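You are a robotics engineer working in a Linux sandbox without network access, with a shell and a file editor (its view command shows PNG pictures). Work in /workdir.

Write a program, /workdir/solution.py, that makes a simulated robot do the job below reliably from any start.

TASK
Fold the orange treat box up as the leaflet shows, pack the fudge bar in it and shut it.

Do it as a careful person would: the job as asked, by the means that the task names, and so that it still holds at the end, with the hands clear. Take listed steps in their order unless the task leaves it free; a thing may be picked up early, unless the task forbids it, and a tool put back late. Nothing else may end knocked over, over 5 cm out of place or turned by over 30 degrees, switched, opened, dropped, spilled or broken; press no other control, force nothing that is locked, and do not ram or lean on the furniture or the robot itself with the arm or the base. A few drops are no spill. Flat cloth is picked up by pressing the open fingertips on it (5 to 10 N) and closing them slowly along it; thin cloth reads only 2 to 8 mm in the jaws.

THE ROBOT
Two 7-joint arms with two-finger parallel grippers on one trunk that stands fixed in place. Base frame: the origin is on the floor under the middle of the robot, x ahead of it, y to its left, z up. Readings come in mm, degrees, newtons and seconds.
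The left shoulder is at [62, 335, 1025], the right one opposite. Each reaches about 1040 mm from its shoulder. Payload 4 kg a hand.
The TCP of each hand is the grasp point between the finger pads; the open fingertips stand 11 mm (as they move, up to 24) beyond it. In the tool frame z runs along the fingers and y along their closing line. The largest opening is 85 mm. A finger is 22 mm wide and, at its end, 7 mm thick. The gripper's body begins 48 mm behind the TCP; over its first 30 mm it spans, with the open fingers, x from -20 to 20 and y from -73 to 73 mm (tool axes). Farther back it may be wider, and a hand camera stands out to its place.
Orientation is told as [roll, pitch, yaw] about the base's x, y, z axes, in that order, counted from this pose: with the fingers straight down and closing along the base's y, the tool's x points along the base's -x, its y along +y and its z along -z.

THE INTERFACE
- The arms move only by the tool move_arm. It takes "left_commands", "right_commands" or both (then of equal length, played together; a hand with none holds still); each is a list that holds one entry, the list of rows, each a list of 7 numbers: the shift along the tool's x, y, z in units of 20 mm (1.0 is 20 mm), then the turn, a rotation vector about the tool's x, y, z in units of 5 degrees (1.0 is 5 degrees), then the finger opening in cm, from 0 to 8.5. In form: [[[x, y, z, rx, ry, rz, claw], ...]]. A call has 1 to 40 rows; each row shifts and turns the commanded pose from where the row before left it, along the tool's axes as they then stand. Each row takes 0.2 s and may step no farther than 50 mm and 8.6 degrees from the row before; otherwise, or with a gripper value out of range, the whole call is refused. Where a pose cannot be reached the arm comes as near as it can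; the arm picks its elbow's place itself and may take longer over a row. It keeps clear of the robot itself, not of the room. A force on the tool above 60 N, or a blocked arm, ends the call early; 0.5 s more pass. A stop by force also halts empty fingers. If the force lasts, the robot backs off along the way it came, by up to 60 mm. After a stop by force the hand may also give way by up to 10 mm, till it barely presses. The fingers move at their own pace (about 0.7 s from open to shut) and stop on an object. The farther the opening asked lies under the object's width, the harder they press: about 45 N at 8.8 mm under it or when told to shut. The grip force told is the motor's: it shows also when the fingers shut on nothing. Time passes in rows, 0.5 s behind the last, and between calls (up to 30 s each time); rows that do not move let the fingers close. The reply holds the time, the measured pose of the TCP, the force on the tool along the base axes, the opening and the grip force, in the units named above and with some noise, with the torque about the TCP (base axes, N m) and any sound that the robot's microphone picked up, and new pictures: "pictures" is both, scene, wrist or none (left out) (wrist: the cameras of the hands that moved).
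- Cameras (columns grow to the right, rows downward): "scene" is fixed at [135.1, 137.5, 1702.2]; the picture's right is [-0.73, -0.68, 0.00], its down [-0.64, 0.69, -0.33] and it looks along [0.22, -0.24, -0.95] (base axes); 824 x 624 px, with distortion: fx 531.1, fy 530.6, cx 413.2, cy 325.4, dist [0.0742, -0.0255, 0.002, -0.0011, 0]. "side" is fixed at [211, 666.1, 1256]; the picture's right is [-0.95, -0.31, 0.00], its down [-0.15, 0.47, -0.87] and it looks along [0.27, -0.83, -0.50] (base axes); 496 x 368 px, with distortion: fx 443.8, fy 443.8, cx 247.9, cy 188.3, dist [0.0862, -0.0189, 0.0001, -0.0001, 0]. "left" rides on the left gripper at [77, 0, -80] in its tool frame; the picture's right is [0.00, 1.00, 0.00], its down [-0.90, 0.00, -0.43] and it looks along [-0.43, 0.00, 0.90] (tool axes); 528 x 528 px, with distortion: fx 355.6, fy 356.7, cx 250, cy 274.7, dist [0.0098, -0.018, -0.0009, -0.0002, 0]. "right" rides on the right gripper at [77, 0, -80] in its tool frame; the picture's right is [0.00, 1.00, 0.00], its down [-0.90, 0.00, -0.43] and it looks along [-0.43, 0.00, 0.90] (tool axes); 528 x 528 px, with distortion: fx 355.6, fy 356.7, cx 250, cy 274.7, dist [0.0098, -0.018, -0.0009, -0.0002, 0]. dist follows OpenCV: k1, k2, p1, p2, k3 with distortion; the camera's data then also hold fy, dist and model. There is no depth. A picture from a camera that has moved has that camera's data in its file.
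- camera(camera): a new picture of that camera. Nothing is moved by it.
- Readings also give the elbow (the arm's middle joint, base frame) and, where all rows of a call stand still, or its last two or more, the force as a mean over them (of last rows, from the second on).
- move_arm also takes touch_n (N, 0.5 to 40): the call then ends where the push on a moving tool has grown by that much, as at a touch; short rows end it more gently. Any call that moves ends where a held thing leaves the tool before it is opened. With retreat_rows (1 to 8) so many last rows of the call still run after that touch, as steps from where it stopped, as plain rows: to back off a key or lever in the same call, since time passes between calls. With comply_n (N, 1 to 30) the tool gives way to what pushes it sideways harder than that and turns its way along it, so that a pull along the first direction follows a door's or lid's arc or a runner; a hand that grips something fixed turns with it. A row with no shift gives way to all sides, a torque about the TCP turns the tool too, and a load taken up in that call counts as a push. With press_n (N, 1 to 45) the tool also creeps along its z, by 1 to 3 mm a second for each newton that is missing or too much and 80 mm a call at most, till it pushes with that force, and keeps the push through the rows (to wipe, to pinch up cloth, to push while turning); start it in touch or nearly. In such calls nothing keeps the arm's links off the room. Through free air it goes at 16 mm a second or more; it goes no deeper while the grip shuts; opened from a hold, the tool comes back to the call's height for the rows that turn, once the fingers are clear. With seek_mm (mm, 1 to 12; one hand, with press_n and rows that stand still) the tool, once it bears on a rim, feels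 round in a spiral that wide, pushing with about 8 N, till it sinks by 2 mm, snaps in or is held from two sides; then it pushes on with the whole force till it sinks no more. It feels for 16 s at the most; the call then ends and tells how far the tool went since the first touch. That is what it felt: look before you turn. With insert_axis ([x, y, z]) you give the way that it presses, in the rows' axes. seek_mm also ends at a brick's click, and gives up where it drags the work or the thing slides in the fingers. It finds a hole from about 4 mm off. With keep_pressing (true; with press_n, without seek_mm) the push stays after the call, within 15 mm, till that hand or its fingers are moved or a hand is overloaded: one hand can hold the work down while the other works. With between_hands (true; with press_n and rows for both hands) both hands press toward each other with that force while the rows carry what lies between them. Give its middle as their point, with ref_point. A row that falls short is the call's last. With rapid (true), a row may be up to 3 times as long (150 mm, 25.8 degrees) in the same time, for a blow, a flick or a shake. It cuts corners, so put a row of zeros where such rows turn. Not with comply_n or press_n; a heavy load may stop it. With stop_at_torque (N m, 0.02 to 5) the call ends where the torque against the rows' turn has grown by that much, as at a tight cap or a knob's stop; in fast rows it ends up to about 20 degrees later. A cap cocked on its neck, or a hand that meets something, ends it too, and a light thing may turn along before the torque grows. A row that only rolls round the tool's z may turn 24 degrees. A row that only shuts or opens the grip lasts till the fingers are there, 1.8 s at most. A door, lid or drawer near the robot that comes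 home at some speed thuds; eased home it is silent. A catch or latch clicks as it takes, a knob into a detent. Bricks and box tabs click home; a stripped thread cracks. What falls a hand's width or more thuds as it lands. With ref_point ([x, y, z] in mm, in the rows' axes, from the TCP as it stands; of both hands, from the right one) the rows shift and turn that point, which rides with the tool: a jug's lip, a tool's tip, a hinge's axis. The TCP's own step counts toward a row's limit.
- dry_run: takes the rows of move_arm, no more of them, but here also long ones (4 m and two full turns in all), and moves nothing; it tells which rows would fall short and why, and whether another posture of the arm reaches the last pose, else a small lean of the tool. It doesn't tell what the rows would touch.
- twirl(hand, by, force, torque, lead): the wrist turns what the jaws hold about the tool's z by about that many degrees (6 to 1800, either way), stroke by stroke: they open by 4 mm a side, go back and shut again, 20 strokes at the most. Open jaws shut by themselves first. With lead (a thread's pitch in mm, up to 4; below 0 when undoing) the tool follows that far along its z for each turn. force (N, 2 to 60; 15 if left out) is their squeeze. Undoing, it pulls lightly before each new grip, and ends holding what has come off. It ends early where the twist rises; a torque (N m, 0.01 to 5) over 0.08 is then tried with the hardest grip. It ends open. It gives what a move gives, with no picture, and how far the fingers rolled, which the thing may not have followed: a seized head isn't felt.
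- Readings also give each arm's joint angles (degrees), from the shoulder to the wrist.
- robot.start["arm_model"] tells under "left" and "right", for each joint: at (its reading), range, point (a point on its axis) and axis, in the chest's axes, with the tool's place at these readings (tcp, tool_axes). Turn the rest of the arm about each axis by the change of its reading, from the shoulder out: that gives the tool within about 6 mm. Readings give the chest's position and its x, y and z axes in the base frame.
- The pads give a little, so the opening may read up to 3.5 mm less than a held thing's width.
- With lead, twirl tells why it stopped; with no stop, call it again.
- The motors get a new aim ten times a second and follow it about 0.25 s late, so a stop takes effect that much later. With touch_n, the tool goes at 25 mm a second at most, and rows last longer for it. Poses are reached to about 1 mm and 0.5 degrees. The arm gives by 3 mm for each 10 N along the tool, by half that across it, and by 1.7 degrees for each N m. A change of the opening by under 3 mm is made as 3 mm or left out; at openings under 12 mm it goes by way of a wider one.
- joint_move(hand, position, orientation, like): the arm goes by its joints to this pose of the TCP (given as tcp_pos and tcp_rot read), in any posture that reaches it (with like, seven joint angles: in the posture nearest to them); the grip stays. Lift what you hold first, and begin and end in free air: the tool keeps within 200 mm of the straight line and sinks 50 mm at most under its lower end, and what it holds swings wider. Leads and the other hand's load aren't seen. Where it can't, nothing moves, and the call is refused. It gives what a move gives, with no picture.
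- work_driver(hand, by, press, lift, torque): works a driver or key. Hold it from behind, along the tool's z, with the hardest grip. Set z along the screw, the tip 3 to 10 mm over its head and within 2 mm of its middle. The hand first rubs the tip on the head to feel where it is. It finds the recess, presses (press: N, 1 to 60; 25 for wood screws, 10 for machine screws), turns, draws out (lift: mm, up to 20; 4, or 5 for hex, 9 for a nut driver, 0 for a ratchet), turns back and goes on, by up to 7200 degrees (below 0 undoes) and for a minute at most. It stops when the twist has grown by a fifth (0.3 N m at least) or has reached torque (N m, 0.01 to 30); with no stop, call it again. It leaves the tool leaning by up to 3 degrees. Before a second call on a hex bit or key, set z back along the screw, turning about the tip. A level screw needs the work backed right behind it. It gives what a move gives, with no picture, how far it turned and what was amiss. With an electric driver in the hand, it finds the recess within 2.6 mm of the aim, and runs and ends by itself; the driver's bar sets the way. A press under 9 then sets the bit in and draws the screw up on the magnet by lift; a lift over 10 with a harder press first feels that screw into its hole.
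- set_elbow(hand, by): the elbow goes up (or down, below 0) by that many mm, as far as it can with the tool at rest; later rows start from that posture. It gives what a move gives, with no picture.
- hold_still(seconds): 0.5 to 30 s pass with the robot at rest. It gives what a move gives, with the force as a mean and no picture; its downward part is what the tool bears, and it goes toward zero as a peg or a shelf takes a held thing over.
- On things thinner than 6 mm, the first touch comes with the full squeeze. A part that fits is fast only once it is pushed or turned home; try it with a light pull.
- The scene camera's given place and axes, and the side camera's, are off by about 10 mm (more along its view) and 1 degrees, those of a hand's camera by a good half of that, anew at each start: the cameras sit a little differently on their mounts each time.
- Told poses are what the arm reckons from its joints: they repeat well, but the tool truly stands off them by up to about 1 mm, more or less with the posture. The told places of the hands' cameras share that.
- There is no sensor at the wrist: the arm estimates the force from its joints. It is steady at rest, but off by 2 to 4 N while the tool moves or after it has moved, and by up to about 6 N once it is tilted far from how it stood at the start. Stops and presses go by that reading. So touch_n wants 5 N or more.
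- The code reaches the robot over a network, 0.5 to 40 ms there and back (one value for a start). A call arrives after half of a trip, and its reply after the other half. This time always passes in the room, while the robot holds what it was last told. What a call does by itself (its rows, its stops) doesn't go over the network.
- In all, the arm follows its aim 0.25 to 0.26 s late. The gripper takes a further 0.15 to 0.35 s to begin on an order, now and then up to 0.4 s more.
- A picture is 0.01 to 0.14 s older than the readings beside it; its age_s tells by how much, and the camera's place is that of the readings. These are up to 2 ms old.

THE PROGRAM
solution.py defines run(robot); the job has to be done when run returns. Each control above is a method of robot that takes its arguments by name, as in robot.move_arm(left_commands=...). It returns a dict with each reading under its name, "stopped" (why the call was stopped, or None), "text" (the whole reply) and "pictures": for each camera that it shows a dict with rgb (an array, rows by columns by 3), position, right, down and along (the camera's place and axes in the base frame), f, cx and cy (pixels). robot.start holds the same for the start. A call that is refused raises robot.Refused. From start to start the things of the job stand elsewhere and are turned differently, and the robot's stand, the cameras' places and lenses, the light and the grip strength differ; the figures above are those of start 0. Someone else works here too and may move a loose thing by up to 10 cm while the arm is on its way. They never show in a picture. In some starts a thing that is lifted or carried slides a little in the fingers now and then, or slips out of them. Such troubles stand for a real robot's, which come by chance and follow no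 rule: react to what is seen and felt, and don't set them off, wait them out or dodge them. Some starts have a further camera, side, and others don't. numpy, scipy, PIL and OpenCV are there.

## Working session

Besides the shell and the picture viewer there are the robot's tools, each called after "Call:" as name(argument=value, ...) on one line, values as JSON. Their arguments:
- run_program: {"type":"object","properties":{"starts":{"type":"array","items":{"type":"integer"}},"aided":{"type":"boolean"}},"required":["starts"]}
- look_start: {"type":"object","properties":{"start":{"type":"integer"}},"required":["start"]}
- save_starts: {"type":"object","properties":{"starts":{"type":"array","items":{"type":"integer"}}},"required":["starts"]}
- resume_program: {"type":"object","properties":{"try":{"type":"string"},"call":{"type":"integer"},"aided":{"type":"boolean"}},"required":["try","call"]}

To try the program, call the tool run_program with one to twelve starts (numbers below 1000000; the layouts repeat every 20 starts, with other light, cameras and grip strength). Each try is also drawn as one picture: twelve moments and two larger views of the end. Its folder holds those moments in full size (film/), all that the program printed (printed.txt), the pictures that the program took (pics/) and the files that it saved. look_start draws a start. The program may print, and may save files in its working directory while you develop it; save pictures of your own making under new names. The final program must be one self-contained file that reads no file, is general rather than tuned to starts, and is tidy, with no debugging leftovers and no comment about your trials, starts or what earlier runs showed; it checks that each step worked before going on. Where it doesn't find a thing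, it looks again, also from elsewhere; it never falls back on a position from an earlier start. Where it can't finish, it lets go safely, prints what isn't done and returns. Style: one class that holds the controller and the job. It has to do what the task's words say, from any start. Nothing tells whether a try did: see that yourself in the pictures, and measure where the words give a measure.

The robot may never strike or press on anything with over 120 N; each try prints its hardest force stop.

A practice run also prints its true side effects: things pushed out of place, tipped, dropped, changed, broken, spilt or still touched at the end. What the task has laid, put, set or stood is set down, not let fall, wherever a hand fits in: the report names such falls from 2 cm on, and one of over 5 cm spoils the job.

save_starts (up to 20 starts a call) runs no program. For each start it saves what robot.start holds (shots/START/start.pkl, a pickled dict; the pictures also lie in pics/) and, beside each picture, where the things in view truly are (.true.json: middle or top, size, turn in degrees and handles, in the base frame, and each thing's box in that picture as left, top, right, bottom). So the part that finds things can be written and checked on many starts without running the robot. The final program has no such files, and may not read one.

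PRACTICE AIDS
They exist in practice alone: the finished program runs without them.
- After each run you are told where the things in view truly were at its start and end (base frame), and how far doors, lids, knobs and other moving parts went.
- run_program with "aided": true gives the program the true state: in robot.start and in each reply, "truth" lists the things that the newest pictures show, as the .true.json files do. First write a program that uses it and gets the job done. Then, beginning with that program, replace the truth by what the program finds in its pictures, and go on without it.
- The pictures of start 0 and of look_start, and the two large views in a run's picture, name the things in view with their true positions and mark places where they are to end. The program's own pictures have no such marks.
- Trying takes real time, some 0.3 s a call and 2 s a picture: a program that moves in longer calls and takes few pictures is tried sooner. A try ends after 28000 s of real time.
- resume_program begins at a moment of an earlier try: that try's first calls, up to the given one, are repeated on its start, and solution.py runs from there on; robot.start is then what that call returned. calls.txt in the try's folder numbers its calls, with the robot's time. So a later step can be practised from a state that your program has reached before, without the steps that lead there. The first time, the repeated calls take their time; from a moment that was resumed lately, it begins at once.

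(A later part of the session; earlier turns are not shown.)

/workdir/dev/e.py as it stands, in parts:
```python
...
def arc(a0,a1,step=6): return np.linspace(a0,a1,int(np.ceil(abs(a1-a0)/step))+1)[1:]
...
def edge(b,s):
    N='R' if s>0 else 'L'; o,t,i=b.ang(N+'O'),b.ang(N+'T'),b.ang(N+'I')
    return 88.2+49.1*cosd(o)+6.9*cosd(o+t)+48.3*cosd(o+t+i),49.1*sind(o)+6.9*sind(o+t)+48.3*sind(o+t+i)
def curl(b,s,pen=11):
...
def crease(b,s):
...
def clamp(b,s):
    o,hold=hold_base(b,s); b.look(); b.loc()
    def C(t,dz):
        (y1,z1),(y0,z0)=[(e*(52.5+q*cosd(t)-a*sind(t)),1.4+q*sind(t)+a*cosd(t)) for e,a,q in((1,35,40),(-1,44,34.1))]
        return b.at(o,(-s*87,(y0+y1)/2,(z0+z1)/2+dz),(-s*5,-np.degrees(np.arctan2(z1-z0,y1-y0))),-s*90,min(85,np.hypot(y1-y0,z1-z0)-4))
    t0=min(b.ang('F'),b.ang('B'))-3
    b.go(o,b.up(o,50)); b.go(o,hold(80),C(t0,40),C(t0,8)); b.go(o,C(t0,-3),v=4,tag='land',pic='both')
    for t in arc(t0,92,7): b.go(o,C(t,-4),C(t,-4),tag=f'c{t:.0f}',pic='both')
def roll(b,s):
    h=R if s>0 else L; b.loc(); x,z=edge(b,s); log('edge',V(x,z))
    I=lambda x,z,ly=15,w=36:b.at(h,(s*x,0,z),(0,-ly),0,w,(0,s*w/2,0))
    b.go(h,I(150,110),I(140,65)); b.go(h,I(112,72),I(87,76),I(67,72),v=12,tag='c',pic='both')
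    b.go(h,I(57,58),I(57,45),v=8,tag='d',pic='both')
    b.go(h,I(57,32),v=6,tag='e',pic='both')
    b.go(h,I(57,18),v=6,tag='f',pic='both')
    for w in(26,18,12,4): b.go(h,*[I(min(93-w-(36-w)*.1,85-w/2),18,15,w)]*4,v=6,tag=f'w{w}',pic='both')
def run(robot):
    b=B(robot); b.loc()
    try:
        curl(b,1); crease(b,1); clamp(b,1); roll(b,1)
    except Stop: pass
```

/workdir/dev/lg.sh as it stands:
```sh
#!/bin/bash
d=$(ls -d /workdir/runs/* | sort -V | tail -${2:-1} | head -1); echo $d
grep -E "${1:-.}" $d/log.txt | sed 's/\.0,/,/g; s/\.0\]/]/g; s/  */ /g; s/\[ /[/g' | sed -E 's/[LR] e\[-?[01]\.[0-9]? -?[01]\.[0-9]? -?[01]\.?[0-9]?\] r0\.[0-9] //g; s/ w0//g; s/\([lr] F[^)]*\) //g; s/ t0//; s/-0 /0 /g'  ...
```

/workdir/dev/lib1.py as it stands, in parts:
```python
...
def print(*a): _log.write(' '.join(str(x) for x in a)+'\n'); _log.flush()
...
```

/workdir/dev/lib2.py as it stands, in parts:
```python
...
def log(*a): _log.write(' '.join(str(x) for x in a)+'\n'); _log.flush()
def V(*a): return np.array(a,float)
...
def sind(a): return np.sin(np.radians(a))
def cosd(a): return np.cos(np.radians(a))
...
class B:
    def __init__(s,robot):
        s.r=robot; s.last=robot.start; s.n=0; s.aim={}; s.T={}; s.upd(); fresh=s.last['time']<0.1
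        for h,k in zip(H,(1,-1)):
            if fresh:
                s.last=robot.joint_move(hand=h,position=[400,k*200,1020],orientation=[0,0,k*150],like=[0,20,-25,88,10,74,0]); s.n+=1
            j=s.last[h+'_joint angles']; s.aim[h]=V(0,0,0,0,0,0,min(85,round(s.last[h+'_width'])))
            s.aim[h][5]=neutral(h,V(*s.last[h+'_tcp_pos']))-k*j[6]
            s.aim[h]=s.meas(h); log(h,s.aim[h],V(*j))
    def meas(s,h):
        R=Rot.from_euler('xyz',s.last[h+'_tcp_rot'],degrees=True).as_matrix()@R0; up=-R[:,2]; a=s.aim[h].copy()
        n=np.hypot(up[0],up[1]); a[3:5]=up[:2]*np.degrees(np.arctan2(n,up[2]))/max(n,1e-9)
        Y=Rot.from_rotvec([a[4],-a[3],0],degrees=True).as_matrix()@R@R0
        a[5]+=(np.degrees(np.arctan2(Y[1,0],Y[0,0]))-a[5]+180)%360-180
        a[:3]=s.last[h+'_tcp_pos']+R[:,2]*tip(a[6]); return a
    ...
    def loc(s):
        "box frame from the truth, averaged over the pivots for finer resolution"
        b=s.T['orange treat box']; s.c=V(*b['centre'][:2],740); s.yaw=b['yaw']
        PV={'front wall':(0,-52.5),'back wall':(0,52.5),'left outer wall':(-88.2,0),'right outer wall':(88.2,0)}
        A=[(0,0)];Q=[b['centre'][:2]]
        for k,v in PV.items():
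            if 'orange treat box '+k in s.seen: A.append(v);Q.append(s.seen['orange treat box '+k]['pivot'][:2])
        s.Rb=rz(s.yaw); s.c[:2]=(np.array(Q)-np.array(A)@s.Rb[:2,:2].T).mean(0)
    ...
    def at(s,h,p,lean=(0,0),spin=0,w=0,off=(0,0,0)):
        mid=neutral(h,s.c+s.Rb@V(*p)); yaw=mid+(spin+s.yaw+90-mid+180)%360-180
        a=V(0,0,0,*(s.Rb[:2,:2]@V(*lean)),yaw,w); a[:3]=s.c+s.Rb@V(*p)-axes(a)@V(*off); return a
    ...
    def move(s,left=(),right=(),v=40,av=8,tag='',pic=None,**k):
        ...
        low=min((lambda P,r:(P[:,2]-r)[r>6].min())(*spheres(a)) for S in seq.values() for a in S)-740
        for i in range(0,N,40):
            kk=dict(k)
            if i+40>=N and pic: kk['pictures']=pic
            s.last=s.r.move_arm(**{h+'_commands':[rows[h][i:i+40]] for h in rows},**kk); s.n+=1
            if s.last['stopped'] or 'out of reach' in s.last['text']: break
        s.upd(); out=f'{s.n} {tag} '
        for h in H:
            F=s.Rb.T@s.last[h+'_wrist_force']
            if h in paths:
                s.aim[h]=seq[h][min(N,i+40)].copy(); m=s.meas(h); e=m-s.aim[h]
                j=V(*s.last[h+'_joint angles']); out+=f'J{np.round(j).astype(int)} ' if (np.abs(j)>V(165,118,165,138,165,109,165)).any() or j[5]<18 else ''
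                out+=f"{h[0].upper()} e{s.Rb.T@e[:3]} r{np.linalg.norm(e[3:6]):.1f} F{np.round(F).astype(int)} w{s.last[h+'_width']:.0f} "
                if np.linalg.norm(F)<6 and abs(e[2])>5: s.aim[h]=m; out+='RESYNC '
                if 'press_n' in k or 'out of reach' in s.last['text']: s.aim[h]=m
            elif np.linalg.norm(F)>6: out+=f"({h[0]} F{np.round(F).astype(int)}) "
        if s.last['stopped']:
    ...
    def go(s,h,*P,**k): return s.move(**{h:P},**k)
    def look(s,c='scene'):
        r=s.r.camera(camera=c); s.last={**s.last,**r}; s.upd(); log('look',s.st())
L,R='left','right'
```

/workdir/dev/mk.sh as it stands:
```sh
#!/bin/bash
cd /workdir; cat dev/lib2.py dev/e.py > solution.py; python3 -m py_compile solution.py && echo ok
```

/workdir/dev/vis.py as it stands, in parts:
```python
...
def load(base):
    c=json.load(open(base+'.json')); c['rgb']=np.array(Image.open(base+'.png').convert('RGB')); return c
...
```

```bash
cd /workdir && dev/lg.sh . 1 300
```

```text
/workdir/runs/028_start1
left [483.6 -28.5 748. -5.4 30.8 269.8 0. ] [41.4 47.7 23.8 109.5 -87.5 41.5 -39.7]
right [373.6 -97.6 829.5 -0.2 -0.2 0.2 0. ] [1.1 37.1 -51.8 112.2 38.5 49.4 106.5]
look box[0 0 1] 0 F=70 B=65 lfe=88 lbe=88 rfe=88 rbe=82
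1 L e[-0.9 -0.9 -11.3] r0.6 F[1 1 0] RESYNC | 
2 F[0 0 0] F[1 1 1] w36 | 
3 hold L e[0.4 0.7 16. ] r0.5 F[-6 -6 26] F[-1 0 2] w36 | 
4 push R e[7.4 -0.3 0.3] r1.1 F[12 -1 3] w38 | box[0 0 1] 0 F=70 B=64 lfe=88 lbe=88 rfe=88 rbe=82
5 curl R e[2.2 -0.4 1.1] r0.7 F[5 -3 2] w36 | box[0 0 1] 0 F=70 B=64 lfe=88 lbe=88 rfe=88 rbe=82 RT=15 RI=54
6 curl F[3 0 3] w36 | box[0 0 1] 0 F=70 B=64 lfe=88 lbe=88 rfe=88 rbe=82 RT=14 RI=77
7 curl F[3 0 1] w36 | box[0 0 1] 0 F=70 B=64 lfe=88 lbe=88 rfe=88 rbe=82 RT=14 RI=93
8 rel F[1 -1 0] w70 | box[0 0 1] 0 F=70 B=64 lfe=88 lbe=88 rfe=88 rbe=82 RT=2 RI=45
look box[0 0 1] 0 F=70 B=64 lfe=88 lbe=88 rfe=88 rbe=82 RT=2 RI=45
9 F[0 -1 1] w70 | 
10 a F[2 -1 0] w30 | box[0 0 1] 0 F=70 B=64 lfe=88 lbe=88 rfe=88 rbe=82 RO=3 RT=6 RI=62
11 pinch F[2 0 2] w3 | box[0 0 1] 0 F=70 B=64 lfe=88 lbe=88 rfe=88 rbe=82 RT=9 RI=79
12 O R e[1.1 -0.4 -3.4] r0.6 F[4 2 -5] w3 | box[0 0 1] -1 F=70 B=64 lfe=88 lbe=88 rfe=89 rbe=89 RO=89
13 loose F[2 0 2] w7 | box[0 0 1] -1 F=70 B=64 lfe=88 lbe=88 rfe=88 rbe=88 RO=87 RI=9
14 slide F[1 1 2] w7 | box[0 0 1] -1 F=70 B=64 lfe=88 lbe=88 rfe=89 rbe=89 RO=88 RI=9
15 pinch F[0 0 1] w3 | box[0 0 1] -1 F=70 B=64 lfe=88 lbe=88 rfe=90 rbe=90 RO=90
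16 T F[-1 -1 4] w3 | box[0 0 1] -1 F=70 B=64 lfe=88 lbe=88 rfe=88 rbe=82 RO=52 RT=47 RI=7
17 T F[4 -2 7] w4 | box[1 0 1] -1 F=70 B=64 lfe=88 lbe=88 rfe=88 rbe=82 RO=17 RT=94 RI=9
18 back R e[0.3 -0.6 -0. ] r0.5 F[4 -1 1] w3 | box[1 0 1] -1 F=70 B=64 lfe=88 lbe=88 rfe=88 rbe=82 RO=61 RT=55 RI=5
19 rel F[0 0 1] w38 | box[1 0 1] -1 F=70 B=64 lfe=88 lbe=88 rfe=88 rbe=82 RT=47 RI=19
look box[1 0 1] -1 F=70 B=64 lfe=88 lbe=88 rfe=88 rbe=82 RT=47 RI=19
20 F[1 0 0] | 
21 F[1 1 -2] w69 | 
22 land F[1 0 2] w69 | box[-1 -1 1] 0 F=70 B=63 lfe=88 lbe=88 RO=45 RT=47 RI=19
23 c67 L e[-0.3 0.8 3. ] r0.3 F[1 1 4] w57 | box[-1 -1 1] 0 F=69 B=70 lfe=88 lbe=88 RO=45 RT=47 RI=19
24 c73 L e[-0.1 1.5 3.3] r0.5 F[-1 0 3] w47 | box[-1 -1 1] 0 F=75 B=75 lfe=88 lbe=88 RO=45 RT=47 RI=19
25 c80 L e[0.5 0.8 3.6] r0.5 F[0 2 6] w37 | box[-1 -1 1] 0 F=80 B=82 lfe=88 lbe=88 RO=45 RT=47 RI=19
26 c86 L e[0.2 0.9 3.9] r0.4 F[1 1 4] w27 | box[-1 -1 1] 0 F=86 B=89 lfe=88 lbe=89 RO=44 RT=47 RI=19
27 c92 L e[0.5 1.4 4.9] r0.4 F[0 1 6] w18 | box[-2 -1 1] 1 F=90 B=91 lfe=89 lbe=89 RO=44 RT=47 RI=19
edge [106.7 86.2]
28 F[1 0 0] w38 | 
29 c F[1 1 1] w38 | box[0 0 1] 0 lfe=89 lbe=89 rfe=88 rbe=88 RO=63 RT=58 RI=37
30 d R e[0.6 0.6 5.9] r0.1 F[3 -2 12] w36 | box[0 0 1] 0 lfe=88 lbe=89 rfe=88 rbe=87 RO=44 RT=75 RI=47
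31 e R e[5.3 3.1 7.9] r0.7 F[8 2 16] w41 | box[-11 0 1] -1 F=90 B=91 lfe=102 lbe=105 rfe=89 rbe=88 RO=43 RT=89 RI=31
32 f R e[0.9 1.2 3.7] r0.4 F[2 1 4] w41 | box[-12 -1 1] -2 F=90 B=91 lfe=102 lbe=106 rfe=88 rbe=87 RO=43 RT=73 RI=50 stopped in row 3 (right hand): the held thing left the tool; the commanded pose is now the measured one
33 w26 F[-1 0 6] w35 | box[-12 -1 1] -2 F=90 B=90 lfe=102 lbe=106 rfe=85 rbe=85 RO=36 RT=74 RI=51
34 w18 F[-2 0 3] w35 | box[-12 -2 1] -2 F=90 B=89 lfe=102 lbe=104 rfe=83 rbe=83 RO=32 RT=75 RI=52
35 w12 F[-2 0 2] w35 | box[-10 -2 1] -2 F=89 B=88 lfe=100 lbe=100 rfe=82 rbe=81 RO=30 RT=75 RI=52
36 w4 F[-2 0 2] w35 | box[-10 -2 1] -2 F=89 B=88 lfe=100 lbe=100 rfe=81 rbe=81 RO=30 RT=75 RI=52
```

```bash
cd /workdir
cp dev/e.py dev/e_028.py; python3 - <<'E'
s=open('dev/e.py').read()
a=s.index("def roll"); c=s.index("def run")
s=s[:a]+'''def roll(b,s):
    h=R if s>0 else L; b.loc(); x,z=edge(b,s); log('edge',V(x,z))
    O=lambda x,z,w,t:b.at(h,(s*x,-3,z),(s*t,-6),0,w,(0,-s*w/2,0))
    A=lambda o,w=70,t=42,g=1.4:O(88.2+42*cosd(o)+g*sind(o),1.4+42*sind(o)-g*cosd(o),w,t)
    b.go(h,O(185,95,70,30),O(165,60,75,42),A(35,75,42,6)); b.go(h,*map(A,arc(35,90,10)),v=10,tag='O',pic='both')
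    b.go(h,*[A(90,50)]*3,tag='w50',pic='both')
    b.go(h,A(90,42,25),A(90,38,10),av=5,tag='turn',pic='both')
    b.go(h,O(89.6,30,34,0),av=5,v=6,tag='down',pic='both')
    b.go(h,O(89.6,24,24,0),O(89.6,24,24,0),O(89.6,24,24,0),v=4,tag='w24',pic='both')
    b.go(h,O(89.6,12,24,0),v=4,tag='low',pic='both')
    for w in(18,12,6): b.go(h,*[O(max(89.6,84.8+w/2) if w>10 else 84.8+w/2,12,w,0)]*4,v=6,tag=f'w{w}',pic='both')
'''+s[c:]
s=s.replace("curl(b,1); crease(b,1); clamp(b,1); roll(b,1)","b.look(); roll(b,1)")
open('dev/e.py','w').write(s)
E
dev/mk.sh; sed -n 100,110p runs/028_start1/calls.txt
```

```text
ok
100 236.9 s move_arm
101 238.1 s move_arm
102 239.5 s move_arm
103 240.9 s move_arm
104 241.9 s move_arm
105 243.3 s move_arm
106 244.3 s move_arm
107 246.4 s move_arm
108 248.5 s move_arm
109 250.1 s move_arm
110 251.8 s move_arm
```

Call:
resume_program(try="028_start1", call=106, aided=true)

```text
start 1: the program ran to its end; ended at 263 s after 11 calls; force stops 1, the hardest at 68 N; side effects: treat box right inner is still touched; picture: runs/029_start1/film.png
truly, at the start (base frame, mm): orange treat box middle [427.0, -17.0, 741.0], turned -173.0 degrees; fudge bar middle [330.0, 290.0, 751.0], turned 151.0 degrees; orange treat box inside top [427.0, -21.0, 743.0], turned -173.0 degrees; orange treat box back wall middle [436.0, -94.0, 741.0], turned to -0.0 degrees (shut 90.0, open 0.0); orange treat box lid middle [446.0, -168.0, 741.0], turned to -0.0 degrees (shut 90.0, open 0.0); orange treat box left back ear middle [543.0, -79.0, 741.0], turned to 0.0 degrees (shut 90.0, open 0.0); orange treat box left lid wing middle [540.0, -158.0, 741.0], turned to 0.0 degrees (shut 90.0, open 0.0); orange treat box right back ear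 middle [330.0, -106.0, 741.0], turned to 0.0 degrees (shut 90.0, open 0.0); orange treat box right lid wing middle [352.0, -181.0, 741.0], turned to 0.0 degrees (shut 90.0, open 0.0); orange treat box tuck flap middle [454.0, -240.0, 741.0], turned to -0.0 degrees (shut 90.0, open 0.0); orange treat box left outer wall middle [539.0, -3.0, 741.0], turned to -0.0 degrees (shut 90.0, open 0.0); orange treat box left front ear middle [524.0, 71.0, 741.0], turned to -0.0 degrees (shut 90.0, open 0.0); orange treat box right outer wall middle [315.0, -31.0, 741.0], turned to -0.0 degrees (shut 90.0, open 0.0); orange treat box front wall middle [417.0, 59.0, 741.0], turned to 0.0 degrees (shut 90.0, open 0.0); orange treat box left wall top middle [567.0, 0.0, 741.0], turned to 0.0 degrees (shut 90.0, open 0.0); orange treat box right wall top middle [287.0, -35.0, 741.0], turned to -0.0 degrees (shut 90.0, open 0.0)
truly, at the end (base frame, mm): orange treat box middle [489.0, -1.0, 741.0], turned -91.0 degrees; fudge bar middle [330.0, 290.0, 751.0], turned 151.0 degrees; orange treat box inside top [493.0, -1.0, 743.0], turned -91.0 degrees; orange treat box right inner wall middle [487.0, -116.0, 748.0], turned to 105.0 degrees (shut 90.0, open 0.0); orange treat box right wall top middle [487.0, -139.0, 745.0], turned to 74.9 degrees (shut 90.0, open 0.0); orange treat box right outer wall middle [487.0, -114.0, 741.0], turned to -0.0 degrees (shut 90.0, open 0.0); orange treat box right front ear middle [448.0, -88.0, 771.0], turned to 83.9 degrees (shut 90.0, open 0.0); orange treat box left front ear middle [450.0, 85.0, 771.0], turned to 88.2 degrees (shut 90.0, open 0.0); orange treat box right back ear middle [530.0, -90.0, 772.0], turned to 81.6 degrees (shut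 90.0, open 0.0); orange treat box left back ear middle [532.0, 84.0, 772.0], turned to 88.4 degrees (shut 90.0, open 0.0); orange treat box left outer wall middle [490.0, 112.0, 742.0], turned to 0.7 degrees (shut 90.0, open 0.0); orange treat box front wall middle [428.0, -1.0, 764.0], turned to 69.6 degrees (shut 90.0, open 0.0); orange treat box back wall middle [552.0, -2.0, 764.0], turned to 64.5 degrees (shut 90.0, open 0.0); orange treat box left wall top middle [490.0, 140.0, 742.0], turned to 0.6 degrees (shut 90.0, open 0.0); orange treat box left lid wing middle [586.0, 92.0, 832.0], turned to 0.0 degrees (shut 90.0, open 0.0); orange treat box lid middle [585.0, -2.0, 831.0], turned to -0.8 degrees (shut 90.0, open 0.0)
truly, parts that move: orange treat box back wall turns from 90 (shut) to 0 (open) degrees: -0 at the start, -0 to 91.9 on the way, 64.5 at the end; orange treat box lid turns from 90 (shut) to 0 (open) degrees: -0 at the start, -1.4 to 1.2 on the way, -0.8 at the end; orange treat box left back ear turns from 90 (shut) to 0 (open) degrees: 0 at the start, 0 to 122.7 on the way, 88.4 at the end; orange treat box left lid wing turns from 90 (shut) to 0 (open) degrees: 0 at the start, 0 to 0.1 on the way, 0 at the end; orange treat box right back ear turns from 90 (shut) to 0 (open) degrees: 0 at the start, 0 to 90.5 on the way, 81.6 at the end; orange treat box right lid wing turns from 90 (shut) to 0 (open) degrees: 0 at the start, 0 to 0.2 on the way, 0.2 at the end; orange treat box tuck flap turns from 90 (shut) to 0 (open) degrees: -0 at the start, -0 to -0 on the way, -0 at the end; orange treat box left outer wall turns from 90 (shut) to 0 (open) degrees: -0 at the start, -0 to 1.3 on the way, 0.7 at the end
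```

```bash
cd /workdir && dev/lg.sh . 1 300
```

```text
/workdir/runs/029_start1
left [495.9 46.9 777.7 -15.1 5.1 269. 18. ] [63.2 42.8 41.2 109.7 -52.4 28.8 -77.8]
right [488.7 -208.9 859.4 -0. -0.1 -0.3 38. ] [-15.2 38.4 -48.3 99.6 33.2 57.4 134.1]
look box[0 0 1] 0 F=90 B=91 lfe=89 lbe=89 RO=44 RT=47 RI=19
edge [106.7 86.2]
1 F[1 -1 0] w76 | 
2 O J[-36 62 -61 116 33 17 149] F[1 -1 1] w70 | box[0 0 2] -1 lfe=88 lbe=89 rfe=89 rbe=89 RO=87 RT=47 RI=19
3 w50 J[-38 63 -61 116 34 18 149] F[3 -2 0] w54 | box[-10 0 3] -1 t1 F=91 B=92 lfe=102 lbe=106 rfe=88 rbe=88 RO=66 RT=26 RI=62
4 turn F[2 0 2] w38 | box[-29 0 1] 0 F=88 B=89 lfe=117 lbe=123 rfe=92 rbe=86 RO=54 RT=47 RI=75 stopped in row 7 (right hand): the held thing left the tool; the commanded pose is now the measured one
5 down R e[-5.1 -0.8 19.1] r1.9 F[3 -10 39] w38 | box[-29 0 1] 0 F=88 B=89 lfe=117 lbe=122 rfe=94 rbe=89 RO=56 RT=37 RI=85
6 w24 R e[-8.9 -0.5 25.8] r2.6 F[0 -12 49] w30 | box[-29 0 1] 0 F=88 B=89 lfe=117 lbe=121 rfe=95 rbe=90 RO=57 RT=39 RI=84
7 low R e[-10.5 0.4 39.4] r2.8 F[0 -1 6] w23 | box[-29 1 1] 0 F=84 B=88 lfe=99 lbe=120 rfe=98 rbe=85 RO=55 RT=48 RI=73 stops so far: 1, the hardest at 68 N stopped in row 3 (right hand): the force on the tool passed its limit at 68 N (the readings are from after the stop); the commanded pose is now 
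8 w18 R e[2.4 0.1 -1.7] r0.3 F[1 0 3] w17 | box[-35 1 1] -1 F=70 B=65 lfe=88 lbe=88 rfe=84 rbe=82 RT=76 RI=105 stops so far: 1, the hardest at 68 N
9 w12 R e[2.1 0.3 -1.7] r0.4 F[0 0 4] w11 | box[-35 1 2] -1 F=70 B=65 lfe=88 lbe=88 rfe=84 rbe=82 RT=75 RI=105 stops so far: 1, the hardest at 68 N
10 w6 R e[2.1 0.2 -1.7] r0.4 F[1 1 4] w3 | box[-37 1 1] -1 F=70 B=64 lfe=88 lbe=88 rfe=84 rbe=82 RT=75 RI=105 stops so far: 1, the hardest at 68 N
```

```bash
cd /workdir && python3 - <<'E'
s=open('dev/e.py').read()
a=s.index("def roll"); c=s.index("def run")
s=s[:a]+'''def roll(b,s):
    h=R if s>0 else L; b.loc(); x,z=edge(b,s); log('edge',V(x,z))
    O=lambda x,z,w,t:b.at(h,(s*x,-3,z),(s*t,-6),0,w,(0,-s*w/2,0))
    A=lambda o,w=38,t=38,g=1.4:O(88.2+43*cosd(o)+g*sind(o),1.4+43*sind(o)-g*cosd(o),w,t)
    b.go(h,O(190,95,38,30),O(175,40,38,38)); b.go(h,O(135,35,38,38),*map(A,arc(50,90,10)),v=10,tag='O',pic='both')
    b.go(h,A(90,38,20),av=5,tag='turn',pic='both')
    b.go(h,A(90,38,0),av=5,tag='turn',pic='both')
    b.go(h,O(89.6,28,38,0),av=5,v=6,tag='down',pic='both')
    for w,z in((30,26),(24,22),(19,16),(14,12),(10,12),(5,12)): b.go(h,*[O(89.6 if w>10 else 84.8+w/2,z,w,0)]*4,v=6,tag=f'w{w}',pic='both')
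'''+s[c:]
open('dev/e.py','w').write(s)
E
dev/mk.sh
```

```text
ok
```

Call:
resume_program(try="028_start1", call=106, aided=true)

```text
start 1: the program ran to its end; ended at 263 s after 12 calls; force stops 0; side effects: treat box left front ear is still touched; treat box left back ear is still touched; treat box right side is still touched; treat box right inner is still touched; picture: runs/030_start1/film.png
truly, at the start (base frame, mm): orange treat box middle [427.0, -17.0, 741.0], turned -173.0 degrees; fudge bar middle [330.0, 290.0, 751.0], turned 151.0 degrees; orange treat box inside top [427.0, -21.0, 743.0], turned -173.0 degrees; orange treat box back wall middle [436.0, -94.0, 741.0], turned to -0.0 degrees (shut 90.0, open 0.0); orange treat box lid middle [446.0, -168.0, 741.0], turned to -0.0 degrees (shut 90.0, open 0.0); orange treat box left back ear middle [543.0, -79.0, 741.0], turned to 0.0 degrees (shut 90.0, open 0.0); orange treat box left lid wing middle [540.0, -158.0, 741.0], turned to 0.0 degrees (shut 90.0, open 0.0); orange treat box right back ear middle [330.0, -106.0, 741.0], turned to 0.0 degrees (shut 90.0, open 0.0); orange treat box right lid wing middle [352.0, -181.0, 741.0], turned to 0.0 degrees (shut 90.0, open 0.0); orange treat box tuck flap middle [454.0, -240.0, 741.0], turned to -0.0 degrees (shut 90.0, open 0.0); orange treat box left outer wall middle [539.0, -3.0, 741.0], turned to -0.0 degrees (shut 90.0, open 0.0); orange treat box left front ear middle [524.0, 71.0, 741.0], turned to -0.0 degrees (shut 90.0, open 0.0); orange treat box right outer wall middle [315.0, -31.0, 741.0], turned to -0.0 degrees (shut 90.0, open 0.0); orange treat box front wall middle [417.0, 59.0, 741.0], turned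 to 0.0 degrees (shut 90.0, open 0.0); orange treat box left wall top middle [567.0, 0.0, 741.0], turned to 0.0 degrees (shut 90.0, open 0.0); orange treat box right wall top middle [287.0, -35.0, 741.0], turned to -0.0 degrees (shut 90.0, open 0.0)
truly, at the end (base frame, mm): orange treat box middle [488.0, -38.0, 741.0], turned -90.0 degrees; fudge bar middle [330.0, 290.0, 751.0], turned 151.0 degrees; orange treat box inside top [492.0, -38.0, 743.0], turned -90.0 degrees; orange treat box right inner wall middle [488.0, -120.0, 768.0], turned to 104.1 degrees (shut 90.0, open 0.0); orange treat box right outer wall middle [488.0, -127.0, 766.0], turned to 90.0 degrees (shut 90.0, open 0.0); orange treat box right wall top middle [488.0, -123.0, 791.0], turned to 76.2 degrees (shut 90.0, open 0.0); orange treat box right front ear middle [458.0, -124.0, 765.0], turned to 89.5 degrees (shut 90.0, open 0.0); orange treat box right back ear middle [519.0, -124.0, 765.0], turned to 89.5 degrees (shut 90.0, open 0.0); orange treat box left back ear middle [519.0, 47.0, 765.0], turned to 88.0 degrees (shut 90.0, open 0.0); orange treat box left front ear middle [458.0, 47.0, 765.0], turned to 87.8 degrees (shut 90.0, open 0.0); orange treat box left outer wall middle [488.0, 75.0, 742.0], turned to 0.9 degrees (shut 90.0, open 0.0); orange treat box left lid wing middle [544.0, 56.0, 843.0], turned to 0.0 degrees (shut 90.0, open 0.0); orange treat box left wall top middle [488.0, 102.0, 742.0], turned to 0.6 degrees (shut 90.0, open 0.0); orange treat box right lid wing middle [544.0, -133.0, 843.0], turned to 0.2 degrees (shut 90.0, open 0.0); orange treat box front wall middle [435.0, -39.0, 766.0], turned to 88.3 degrees (shut 90.0, open 0.0); orange treat box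 left inner wall middle [488.0, 130.0, 743.0], turned to 0.0 degrees (shut 90.0, open 0.0)
truly, parts that move: orange treat box back wall turns from 90 (shut) to 0 (open) degrees: -0 at the start, -0 to 91.4 on the way, 91.4 at the end; orange treat box lid turns from 90 (shut) to 0 (open) degrees: -0 at the start, -1 to -0 on the way, -1 at the end; orange treat box left back ear turns from 90 (shut) to 0 (open) degrees: 0 at the start, 0 to 88.9 on the way, 88 at the end; orange treat box left lid wing turns from 90 (shut) to 0 (open) degrees: 0 at the start, 0 to 0 on the way, 0 at the end; orange treat box right back ear turns from 90 (shut) to 0 (open) degrees: 0 at the start, 0 to 89.5 on the way, 89.5 at the end; orange treat box right lid wing turns from 90 (shut) to 0 (open) degrees: 0 at the start, 0 to 0.2 on the way, 0.2 at the end; orange treat box tuck flap turns from 90 (shut) to 0 (open) degrees: -0 at the start, -0 to -0 on the way, -0 at the end; orange treat box left outer wall turns from 90 (shut) to 0 (open) degrees: -0 at the start, -0 to 0.9 on the way, 0.9 at the end
```

```bash
cd /workdir && dev/lg.sh . 1 300
```

```text
/workdir/runs/030_start1
left [495.9 46.9 777.7 -15.1 5.1 269. 18. ] [63.2 42.8 41.2 109.7 -52.4 28.8 -77.8]
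right [488.7 -208.9 859.4 -0. -0.1 -0.3 38. ] [-15.2 38.4 -48.3 99.6 33.2 57.4 134.1]
look box[0 0 1] 0 F=90 B=91 lfe=89 lbe=89 RO=44 RT=47 RI=19
edge [106.7 86.2]
1 R e[1.1 0.4 1. ] r0.4 F[0 -1 0] w38 | 
2 O F[2 -2 0] w38 | box[0 0 2] 0 B=91 lfe=88 lbe=89 rfe=89 rbe=89 RO=88 RT=48 RI=29
3 turn F[2 1 0] w38 | box[0 0 2] 0 lfe=88 lbe=88 rfe=89 rbe=89 RO=88 RT=55 RI=33
4 turn F[3 -1 2] w38 | box[0 0 1] 0 F=90 lfe=88 lbe=88 rfe=89 rbe=89 RO=89 RT=66 RI=43
5 down F[2 1 3] w38 | box[0 0 1] 0 F=90 B=91 lfe=88 lbe=88 rfe=89 rbe=89 RO=89 RT=78 RI=52
6 w30 F[-1 1 0] w29 | box[0 0 2] -1 F=90 B=91 lfe=88 lbe=88 rfe=90 rbe=90 RO=90 RT=82 RI=61
7 w24 F[0 0 2] w24 | box[0 0 1] -1 F=90 lfe=88 lbe=88 rfe=90 rbe=90 RO=90 RT=86 RI=66
8 w19 F[0 1 -1] w19 | box[0 0 2] 0 F=89 lfe=88 lbe=88 rfe=89 rbe=89 RO=88 RT=77 RI=89 stopped in row 5 (right hand): the held thing left the tool; the commanded pose is now the measured one
9 w14 R e[1.1 0.1 1. ] r0.1 F[2 1 2] w15 | box[1 0 1] 0 F=88 lfe=87 lbe=88 rfe=89 rbe=89 RO=89 RT=73 RI=99
10 w10 F[3 -1 2] w9 | box[1 0 1] 0 F=88 lfe=88 lbe=88 rfe=90 rbe=90 RO=90 RT=75 RI=105
11 w5 F[1 -1 4] w9 | box[0 0 1] 0 F=88 lfe=88 lbe=88 rfe=90 rbe=90 RO=90 RT=76 RI=104
```

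```bash
cd /workdir && cp dev/e.py dev/e_030.py; python3 - <<'E'
s=open('dev/e.py').read()
c=s.index("def run")
s=s[:c]+'''def run(robot):
    b=B(robot); b.look(); b.loc(); h=R; s=1
    P=lambda z,w,x=84.8:b.at(h,(s*x,-3,z),(0,-6),0,w)
    b.go(h,*[P(12,5)]*2,P(6,5),v=2,tag='drag',pic='both')
    for w in(14,20,40): b.go(h,*[P(6,w)]*3,tag=f'open{w}',pic='both')
    b.go(h,P(80,40),P(80,0),P(80,0),P(80,0),P(60,0),tag='above',pic='both')
    for z in(50,46,42,38): b.go(h,P(z,0),v=2,tag=f'press{z}',pic='both')
    b.go(h,P(80,0),v=10,tag='off',pic='both')
'''
open('dev/e.py','w').write(s)
E
dev/mk.sh
```

```text
ok
```

Call:
resume_program(try="030_start1", call=118, aided=true)

```text
start 1: the program crashed; ended at 264 s after 1 calls; force stops 0; side effects: treat box left front ear is still touched; treat box left back ear is still touched; treat box right side is still touched; treat box right inner is still touched; picture: runs/031_start1/film.png
truly, at the start (base frame, mm): orange treat box middle [427.0, -17.0, 741.0], turned -173.0 degrees; fudge bar middle [330.0, 290.0, 751.0], turned 151.0 degrees; orange treat box inside top [427.0, -21.0, 743.0], turned -173.0 degrees; orange treat box back wall middle [436.0, -94.0, 741.0], turned to -0.0 degrees (shut 90.0, open 0.0); orange treat box lid middle [446.0, -168.0, 741.0], turned to -0.0 degrees (shut 90.0, open 0.0); orange treat box left back ear middle [543.0, -79.0, 741.0], turned to 0.0 degrees (shut 90.0, open 0.0); orange treat box left lid wing middle [540.0, -158.0, 741.0], turned to 0.0 degrees (shut 90.0, open 0.0); orange treat box right back ear middle [330.0, -106.0, 741.0], turned to 0.0 degrees (shut 90.0, open 0.0); orange treat box right lid wing middle [352.0, -181.0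, 741.0], turned to 0.0 degrees (shut 90.0, open 0.0); orange treat box tuck flap middle [454.0, -240.0, 741.0], turned to -0.0 degrees (shut 90.0, open 0.0); orange treat box left outer wall middle [539.0, -3.0, 741.0], turned to -0.0 degrees (shut 90.0, open 0.0); orange treat box left front ear middle [524.0, 71.0, 741.0], turned to -0.0 degrees (shut 90.0, open 0.0); orange treat box right outer wall middle [315.0, -31.0, 741.0], turned to -0.0 degrees (shut 90.0, open 0.0); orange treat box front wall middle [417.0, 59.0, 741.0], turned to 0.0 degrees (shut 90.0, open 0.0); orange treat box left wall top middle [567.0, 0.0, 741.0], turned to 0.0 degrees (shut 90.0, open 0.0); orange treat box right wall top middle [287.0, -35.0, 741.0], turned to -0.0 degrees (shut 90.0, open 0.0)
truly, at the end (base frame, mm): orange treat box middle [488.0, -38.0, 741.0], turned -90.0 degrees; fudge bar middle [330.0, 290.0, 751.0], turned 151.0 degrees; orange treat box inside top [492.0, -38.0, 743.0], turned -90.0 degrees; orange treat box right inner wall middle [488.0, -120.0, 768.0], turned to 104.1 degrees (shut 90.0, open 0.0); orange treat box right outer wall middle [488.0, -127.0, 766.0], turned to 90.0 degrees (shut 90.0, open 0.0); orange treat box right wall top middle [488.0, -123.0, 791.0], turned to 76.2 degrees (shut 90.0, open 0.0); orange treat box right front ear middle [458.0, -124.0, 765.0], turned to 89.5 degrees (shut 90.0, open 0.0); orange treat box right back ear middle [519.0, -124.0, 765.0], turned to 89.5 degrees (shut 90.0, open 0.0); orange treat box left back ear middle [519.0, 47.0, 765.0], turned to 88.0 degrees (shut 90.0, open 0.0); orange treat box left front ear middle [458.0, 47.0, 765.0], turned to 87.8 degrees (shut 90.0, open 0.0);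 orange treat box left outer wall middle [488.0, 75.0, 742.0], turned to 0.9 degrees (shut 90.0, open 0.0); orange treat box left lid wing middle [544.0, 56.0, 843.0], turned to 0.0 degrees (shut 90.0, open 0.0); orange treat box left wall top middle [488.0, 102.0, 742.0], turned to 0.6 degrees (shut 90.0, open 0.0); orange treat box right lid wing middle [544.0, -133.0, 843.0], turned to 0.2 degrees (shut 90.0, open 0.0); orange treat box front wall middle [435.0, -39.0, 766.0], turned to 88.3 degrees (shut 90.0, open 0.0); orange treat box left inner wall middle [488.0, 130.0, 743.0], turned to 0.0 degrees (shut 90.0, open 0.0)
truly, parts that move: orange treat box back wall turns from 90 (shut) to 0 (open) degrees: -0 at the start, -0 to 91.4 on the way, 91.4 at the end; orange treat box lid turns from 90 (shut) to 0 (open) degrees: -0 at the start, -1 to -0 on the way, -1 at the end; orange treat box left back ear turns from 90 (shut) to 0 (open) degrees: 0 at the start, 0 to 88.9 on the way, 88 at the end; orange treat box left lid wing turns from 90 (shut) to 0 (open) degrees: 0 at the start, 0 to 0 on the way, 0 at the end; orange treat box right back ear turns from 90 (shut) to 0 (open) degrees: 0 at the start, 0 to 89.5 on the way, 89.5 at the end; orange treat box right lid wing turns from 90 (shut) to 0 (open) degrees: 0 at the start, 0 to 0.2 on the way, 0.2 at the end; orange treat box tuck flap turns from 90 (shut) to 0 (open) degrees: -0 at the start, -0 to -0 on the way, -0 at the end; orange treat box left outer wall turns from 90 (shut) to 0 (open) degrees: -0 at the start, -0 to 0.9 on the way, 0.9 at the end
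Traceback (most recent call last):
  File "solution.py", line 155, in run
    b=B(robot); b.look(); b.loc(); h=R; s=1
                ~~~~~~^^
  File "solution.py", line 99, in look
    r=s.r.camera(camera=c); s.last={**s.last,**r}; s.upd(); log('look',s.st())
                                                                       ~~~~^^
  File "solution.py", line 56, in st
    if b: d=s.Rb.T@(b['centre']-s.c)
            ^^^^
AttributeError: 'B' object has no attribute 'Rb'
```

```bash
cd /workdir && dev/lg.sh . 1 300
```

```text
/workdir/runs/031_start1
left [495.9 47.4 778.6 -15.2 5.1 269. 19. ] [63.3 42.7 41.3 109.8 -52.3 28.7 -77.9]
right [484.7 -123.7 752.1 -6. 0.3 -0. 9. ] [9.8 43.7 -27.3 106.2 40.1 34.9 116.9]
```

```bash
cd /workdir && sed -i 's/s.aim={}; s.T={};/s.aim={}; s.T={}; s.Rb=rz(-90); s.c=V(0,0,740);/' dev/lib2.py && dev/mk.sh
```

```text
ok
```

Call:
resume_program(try="030_start1", call=118, aided=true)

```text
start 1: the program crashed; ended at 264 s after 1 calls; force stops 0; side effects: treat box left front ear is still touched; treat box left back ear is still touched; treat box right side is still touched; treat box right inner is still touched; picture: runs/032_start1/film.png
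truly, at the start (base frame, mm): orange treat box middle [427.0, -17.0, 741.0], turned -173.0 degrees; fudge bar middle [330.0, 290.0, 751.0], turned 151.0 degrees; orange treat box inside top [427.0, -21.0, 743.0], turned -173.0 degrees; orange treat box back wall middle [436.0, -94.0, 741.0], turned to -0.0 degrees (shut 90.0, open 0.0); orange treat box lid middle [446.0, -168.0, 741.0], turned to -0.0 degrees (shut 90.0, open 0.0); orange treat box left back ear middle [543.0, -79.0, 741.0], turned to 0.0 degrees (shut 90.0, open 0.0); orange treat box left lid wing middle [540.0, -158.0, 741.0], turned to 0.0 degrees (shut 90.0, open 0.0); orange treat box right back ear middle [330.0, -106.0, 741.0], turned to 0.0 degrees (shut 90.0, open 0.0); orange treat box right lid wing middle [352.0, -181.0, 741.0], turned to 0.0 degrees (shut 90.0, open 0.0); orange treat box tuck flap middle [454.0, -240.0, 741.0], turned to -0.0 degrees (shut 90.0, open 0.0); orange treat box left outer wall middle [539.0, -3.0, 741.0], turned to -0.0 degrees (shut 90.0, open 0.0); orange treat box left front ear middle [524.0, 71.0, 741.0], turned to -0.0 degrees (shut 90.0, open 0.0); orange treat box right outer wall middle [315.0, -31.0, 741.0], turned to -0.0 degrees (shut 90.0, open 0.0); orange treat box front wall middle [417.0, 59.0, 741.0], turned to 0.0 degrees (shut 90.0, open 0.0); orange treat box left wall top middle [567.0, 0.0, 741.0], turned to 0.0 degrees (shut 90.0, open 0.0); orange treat box right wall top middle [287.0, -35.0, 741.0], turned to -0.0 degrees (shut 90.0, open 0.0)
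truly, at the end (base frame, mm): orange treat box middle [488.0, -38.0, 741.0], turned -90.0 degrees; fudge bar middle [330.0, 290.0, 751.0], turned 151.0 degrees; orange treat box inside top [492.0, -38.0, 743.0], turned -90.0 degrees; orange treat box right inner wall middle [488.0, -120.0, 768.0], turned to 104.1 degrees (shut 90.0, open 0.0); orange treat box right outer wall middle [488.0, -127.0, 766.0], turned to 90.0 degrees (shut 90.0, open 0.0); orange treat box right wall top middle [488.0, -123.0, 791.0], turned to 76.2 degrees (shut 90.0, open 0.0); orange treat box right front ear middle [458.0, -124.0, 765.0], turned to 89.5 degrees (shut 90.0, open 0.0); orange treat box right back ear middle [519.0, -124.0, 765.0], turned to 89.5 degrees (shut 90.0, open 0.0); orange treat box left back ear middle [519.0, 47.0, 765.0], turned to 88.0 degrees (shut 90.0, open 0.0); orange treat box left front ear middle [458.0, 47.0, 765.0], turned to 87.8 degrees (shut 90.0, open 0.0); orange treat box left outer wall middle [488.0, 75.0, 742.0], turned to 0.9 degrees (shut 90.0, open 0.0); orange treat box left lid wing middle [544.0, 56.0, 843.0], turned to 0.0 degrees (shut 90.0, open 0.0); orange treat box left wall top middle [488.0, 102.0, 742.0], turned to 0.6 degrees (shut 90.0, open 0.0); orange treat box right lid wing middle [544.0, -133.0, 843.0], turned to 0.2 degrees (shut 90.0, open 0.0); orange treat box front wall middle [435.0, -39.0, 766.0], turned to 88.3 degrees (shut 90.0, open 0.0); orange treat box left inner wall middle [488.0, 130.0, 743.0], turned to 0.0 degrees (shut 90.0, open 0.0)
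truly, parts that move: orange treat box back wall turns from 90 (shut) to 0 (open) degrees: -0 at the start, -0 to -0 on the way, -0 at the end; orange treat box lid turns from 90 (shut) to 0 (open) degrees: -0 at the start, -0 to -0 on the way, -0 at the end; orange treat box left back ear turns from 90 (shut) to 0 (open) degrees: 0 at the start, 0 to 88 on the way, 88 at the end; orange treat box left lid wing turns from 90 (shut) to 0 (open) degrees: 0 at the start, 0 to 0 on the way, 0 at the end; orange treat box right back ear turns from 90 (shut) to 0 (open) degrees: 0 at the start, 0 to 89.5 on the way, 89.5 at the end; orange treat box right lid wing turns from 90 (shut) to 0 (open) degrees: 0 at the start, 0 to 0.2 on the way, 0.2 at the end; orange treat box tuck flap turns from 90 (shut) to 0 (open) degrees: -0 at the start, -0 to -0 on the way, -0 at the end; orange treat box left outer wall turns from 90 (shut) to 0 (open) degrees: -0 at the start, -0 to 0.9 on the way, 0.9 at the end
Traceback (most recent call last):
  File "solution.py", line 155, in run
    b=B(robot); b.look(); b.loc(); h=R; s=1
                ~~~~~~^^
  File "solution.py", line 99, in look
    r=s.r.camera(camera=c); s.last={**s.last,**r}; s.upd(); log('look',s.st())
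                                                                       ~~~~^^
  File "solution.py", line 57, in st
    return (f"box[{d[0]:.0f} {d[1]:.0f} {d[2]:.0f}] {(b['yaw']-s.yaw+180)%360-180:.0f} t{b['tilt']} " if b else '')+' '.join(f"{v}={s.seen['orange treat box '+k]['now']:.0f}" for k,v in SH.items() if 'orange treat box '+k in s.seen and abs(s.seen['orange treat box '+k]['now'])>1.5)
                                                               ^^^^^
AttributeError: 'B' object has no attribute 'yaw'
```

```bash
cd /workdir && dev/lg.sh . 1 300
```

```text
/workdir/runs/032_start1
left [495.9 47.4 778.6 -15.2 5.1 269. 19. ] [63.3 42.7 41.3 109.8 -52.3 28.7 -77.9]
right [484.7 -123.7 752.1 -6. 0.3 -0. 9. ] [9.8 43.7 -27.3 106.2 40.1 34.9 116.9]
```

```bash
cd /workdir && sed -i 's/s.Rb=rz(-90); s.c=V(0,0,740);/s.Rb=rz(-90); s.yaw=-90; s.c=V(0,0,740);/' dev/lib2.py && cat dev/mk.sh && cat > dev/mock.py <<'E'
"runs solution.py against a kinematic stand-in with static truth, to catch Python errors"
import sys,os,json,glob,runpy,numpy as np
from scipy.spatial.transform import Rotation as Rot
R0=np.diag([-1.,1,-1])
T={}
for t in json.load(open('/workdir/shots/1/scene.true.json' if os.path.exists('/workdir/shots/1/scene.true.json') else glob.glob('/workdir/shots/1/**/*scene*.true.json',recursive=True)[0]))['things']: T[t['name']]=t
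for k in ['front wall','back wall','lid','tuck flap']+[a+b for a in('left ','right ') for b in('front ear','back ear','outer wall','wall top','inner wall','lid wing')]:
    T['orange treat box '+k]=dict(name='orange treat box '+k,now=60 if 'wall' in k and 'outer' not in k and 'top' not in k else 0,pivot=[488,-38,741],centre=[488,-38,741])
T['orange treat box'].update(centre=[488,-38,741],yaw=-90)
class M:
    class Refused(Exception): pass
    def __init__(s):
        s.p={'left':np.array([490.,60,900]),'right':np.array([490.,-200,900])}; s.R={'left':R0.copy(),'right':R0.copy()}; s.w={'left':0,'right':0}; s.t=1; s.start=s.rep()
    def rep(s):
        d=dict(time=s.t,stopped=None,text='',truth=list(T.values()),pictures={})
        for h in s.p: d.update({h+'_tcp_pos':s.p[h].copy(),h+'_tcp_rot':Rot.from_matrix(s.R[h]@R0).as_euler('xyz',degrees=True),h+'_width':s.w[h],h+'_wrist_force':np.zeros(3),h+'_moment':np.zeros(3),h+'_grasp_force':0,h+'_joint angles':[0,20,-25,88,10,74,0]})
        return d
    def camera(s,camera): return s.rep()
    def hold_still(s,**k): return s.rep()
    def move_arm(s,left_commands=None,right_commands=None,**k):
        for h,c in(('left',left_commands),('right',right_commands)):
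            for r in (c[0] if c else []):
                r=np.array(r); assert np.linalg.norm(r[:3])*20<=50 and np.linalg.norm(r[3:6])*5<=8.6 and 0<=r[6]<=8.5,r
                s.p[h]=s.p[h]+s.R[h]@r[:3]*20; s.R[h]=s.R[h]@Rot.from_rotvec(r[3:6]*5,degrees=True).as_matrix(); s.w[h]=r[6]*10
        return s.rep()
os.makedirs('/tmp/mock',exist_ok=True); os.chdir('/tmp/mock')
runpy.run_path('/workdir/solution.py')['run'](M())
print('mock ok',' | '.join(l.split(' L e')[0].split(' R e')[0][:14]+' '+' '.join(w for w in l.split() if w[:3] in('GAP','LOW')) for l in open('log.txt') if 'GAP' in l or 'LOW' in l or 'ABORT' in l))
E
echo 'python3 /workdir/dev/mock.py' >> dev/mk.sh; dev/mk.sh
```

```text
#!/bin/bash
cd /workdir; cat dev/lib2.py dev/e.py > solution.py; python3 -m py_compile solution.py && echo ok
ok
mock ok 
```

Call:
resume_program(try="030_start1", call=118, aided=true)

```text
start 1: the program ran to its end; ended at 277 s after 11 calls; force stops 0; side effects: treat box left front ear is still touched; treat box left back ear is still touched; picture: runs/033_start1/film.png
truly, at the start (base frame, mm): orange treat box middle [427.0, -17.0, 741.0], turned -173.0 degrees; fudge bar middle [330.0, 290.0, 751.0], turned 151.0 degrees; orange treat box inside top [427.0, -21.0, 743.0], turned -173.0 degrees; orange treat box back wall middle [436.0, -94.0, 741.0], turned to -0.0 degrees (shut 90.0, open 0.0); orange treat box lid middle [446.0, -168.0, 741.0], turned to -0.0 degrees (shut 90.0, open 0.0); orange treat box left back ear middle [543.0, -79.0, 741.0], turned to 0.0 degrees (shut 90.0, open 0.0); orange treat box left lid wing middle [540.0, -158.0, 741.0], turned to 0.0 degrees (shut 90.0, open 0.0); orange treat box right back ear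 middle [330.0, -106.0, 741.0], turned to 0.0 degrees (shut 90.0, open 0.0); orange treat box right lid wing middle [352.0, -181.0, 741.0], turned to 0.0 degrees (shut 90.0, open 0.0); orange treat box tuck flap middle [454.0, -240.0, 741.0], turned to -0.0 degrees (shut 90.0, open 0.0); orange treat box left outer wall middle [539.0, -3.0, 741.0], turned to -0.0 degrees (shut 90.0, open 0.0); orange treat box left front ear middle [524.0, 71.0, 741.0], turned to -0.0 degrees (shut 90.0, open 0.0); orange treat box right outer wall middle [315.0, -31.0, 741.0], turned to -0.0 degrees (shut 90.0, open 0.0); orange treat box front wall middle [417.0, 59.0, 741.0], turned to 0.0 degrees (shut 90.0, open 0.0); orange treat box left wall top middle [567.0, 0.0, 741.0], turned to 0.0 degrees (shut 90.0, open 0.0); orange treat box right wall top middle [287.0, -35.0, 741.0], turned to -0.0 degrees (shut 90.0, open 0.0)
truly, at the end (base frame, mm): orange treat box middle [488.0, -38.0, 741.0], turned -90.0 degrees; fudge bar middle [330.0, 290.0, 751.0], turned 151.0 degrees; orange treat box inside top [492.0, -38.0, 743.0], turned -90.0 degrees; orange treat box left back ear middle [518.0, 47.0, 765.0], turned to 88.0 degrees (shut 90.0, open 0.0); orange treat box left front ear middle [458.0, 47.0, 765.0], turned to 87.7 degrees (shut 90.0, open 0.0); orange treat box right wall top middle [488.0, -124.0, 790.0], turned to 92.3 degrees (shut 90.0, open 0.0); orange treat box right lid wing middle [543.0, -133.0, 843.0], turned to 0.2 degrees (shut 90.0, open 0.0); orange treat box left outer wall middle [488.0, 75.0, 742.0], turned to 0.9 degrees (shut 90.0, open 0.0); orange treat box left lid wing middle [543.0, 56.0, 843.0], turned to 0.0 degrees (shut 90.0, open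 0.0); orange treat box right outer wall middle [488.0, -127.0, 766.0], turned to 89.4 degrees (shut 90.0, open 0.0); orange treat box right inner wall middle [488.0, -120.0, 766.0], turned to 86.8 degrees (shut 90.0, open 0.0); orange treat box left wall top middle [488.0, 102.0, 742.0], turned to 0.6 degrees (shut 90.0, open 0.0); orange treat box right front ear middle [458.0, -124.0, 765.0], turned to 89.4 degrees (shut 90.0, open 0.0); orange treat box right back ear middle [518.0, -124.0, 765.0], turned to 89.4 degrees (shut 90.0, open 0.0); orange treat box left inner wall middle [488.0, 130.0, 743.0], turned to 0.0 degrees (shut 90.0, open 0.0); orange treat box lid middle [543.0, -38.0, 841.0], turned to -0.9 degrees (shut 90.0, open 0.0)
truly, parts that move: orange treat box back wall turns from 90 (shut) to 0 (open) degrees: -0 at the start, -0 to -0 on the way, -0 at the end; orange treat box lid turns from 90 (shut) to 0 (open) degrees: -0 at the start, -0.9 to -0 on the way, -0.9 at the end; orange treat box left back ear turns from 90 (shut) to 0 (open) degrees: 0 at the start, 0 to 88 on the way, 88 at the end; orange treat box left lid wing turns from 90 (shut) to 0 (open) degrees: 0 at the start, 0 to 0 on the way, 0 at the end; orange treat box right back ear turns from 90 (shut) to 0 (open) degrees: 0 at the start, 0 to 90.1 on the way, 89.4 at the end; orange treat box right lid wing turns from 90 (shut) to 0 (open) degrees: 0 at the start, 0 to 0.2 on the way, 0.2 at the end; orange treat box tuck flap turns from 90 (shut) to 0 (open) degrees: -0 at the start, -0 to -0 on the way, -0 at the end; orange treat box left outer wall turns from 90 (shut) to 0 (open) degrees: -0 at the start, -0 to 0.9 on the way, 0.9 at the end
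```

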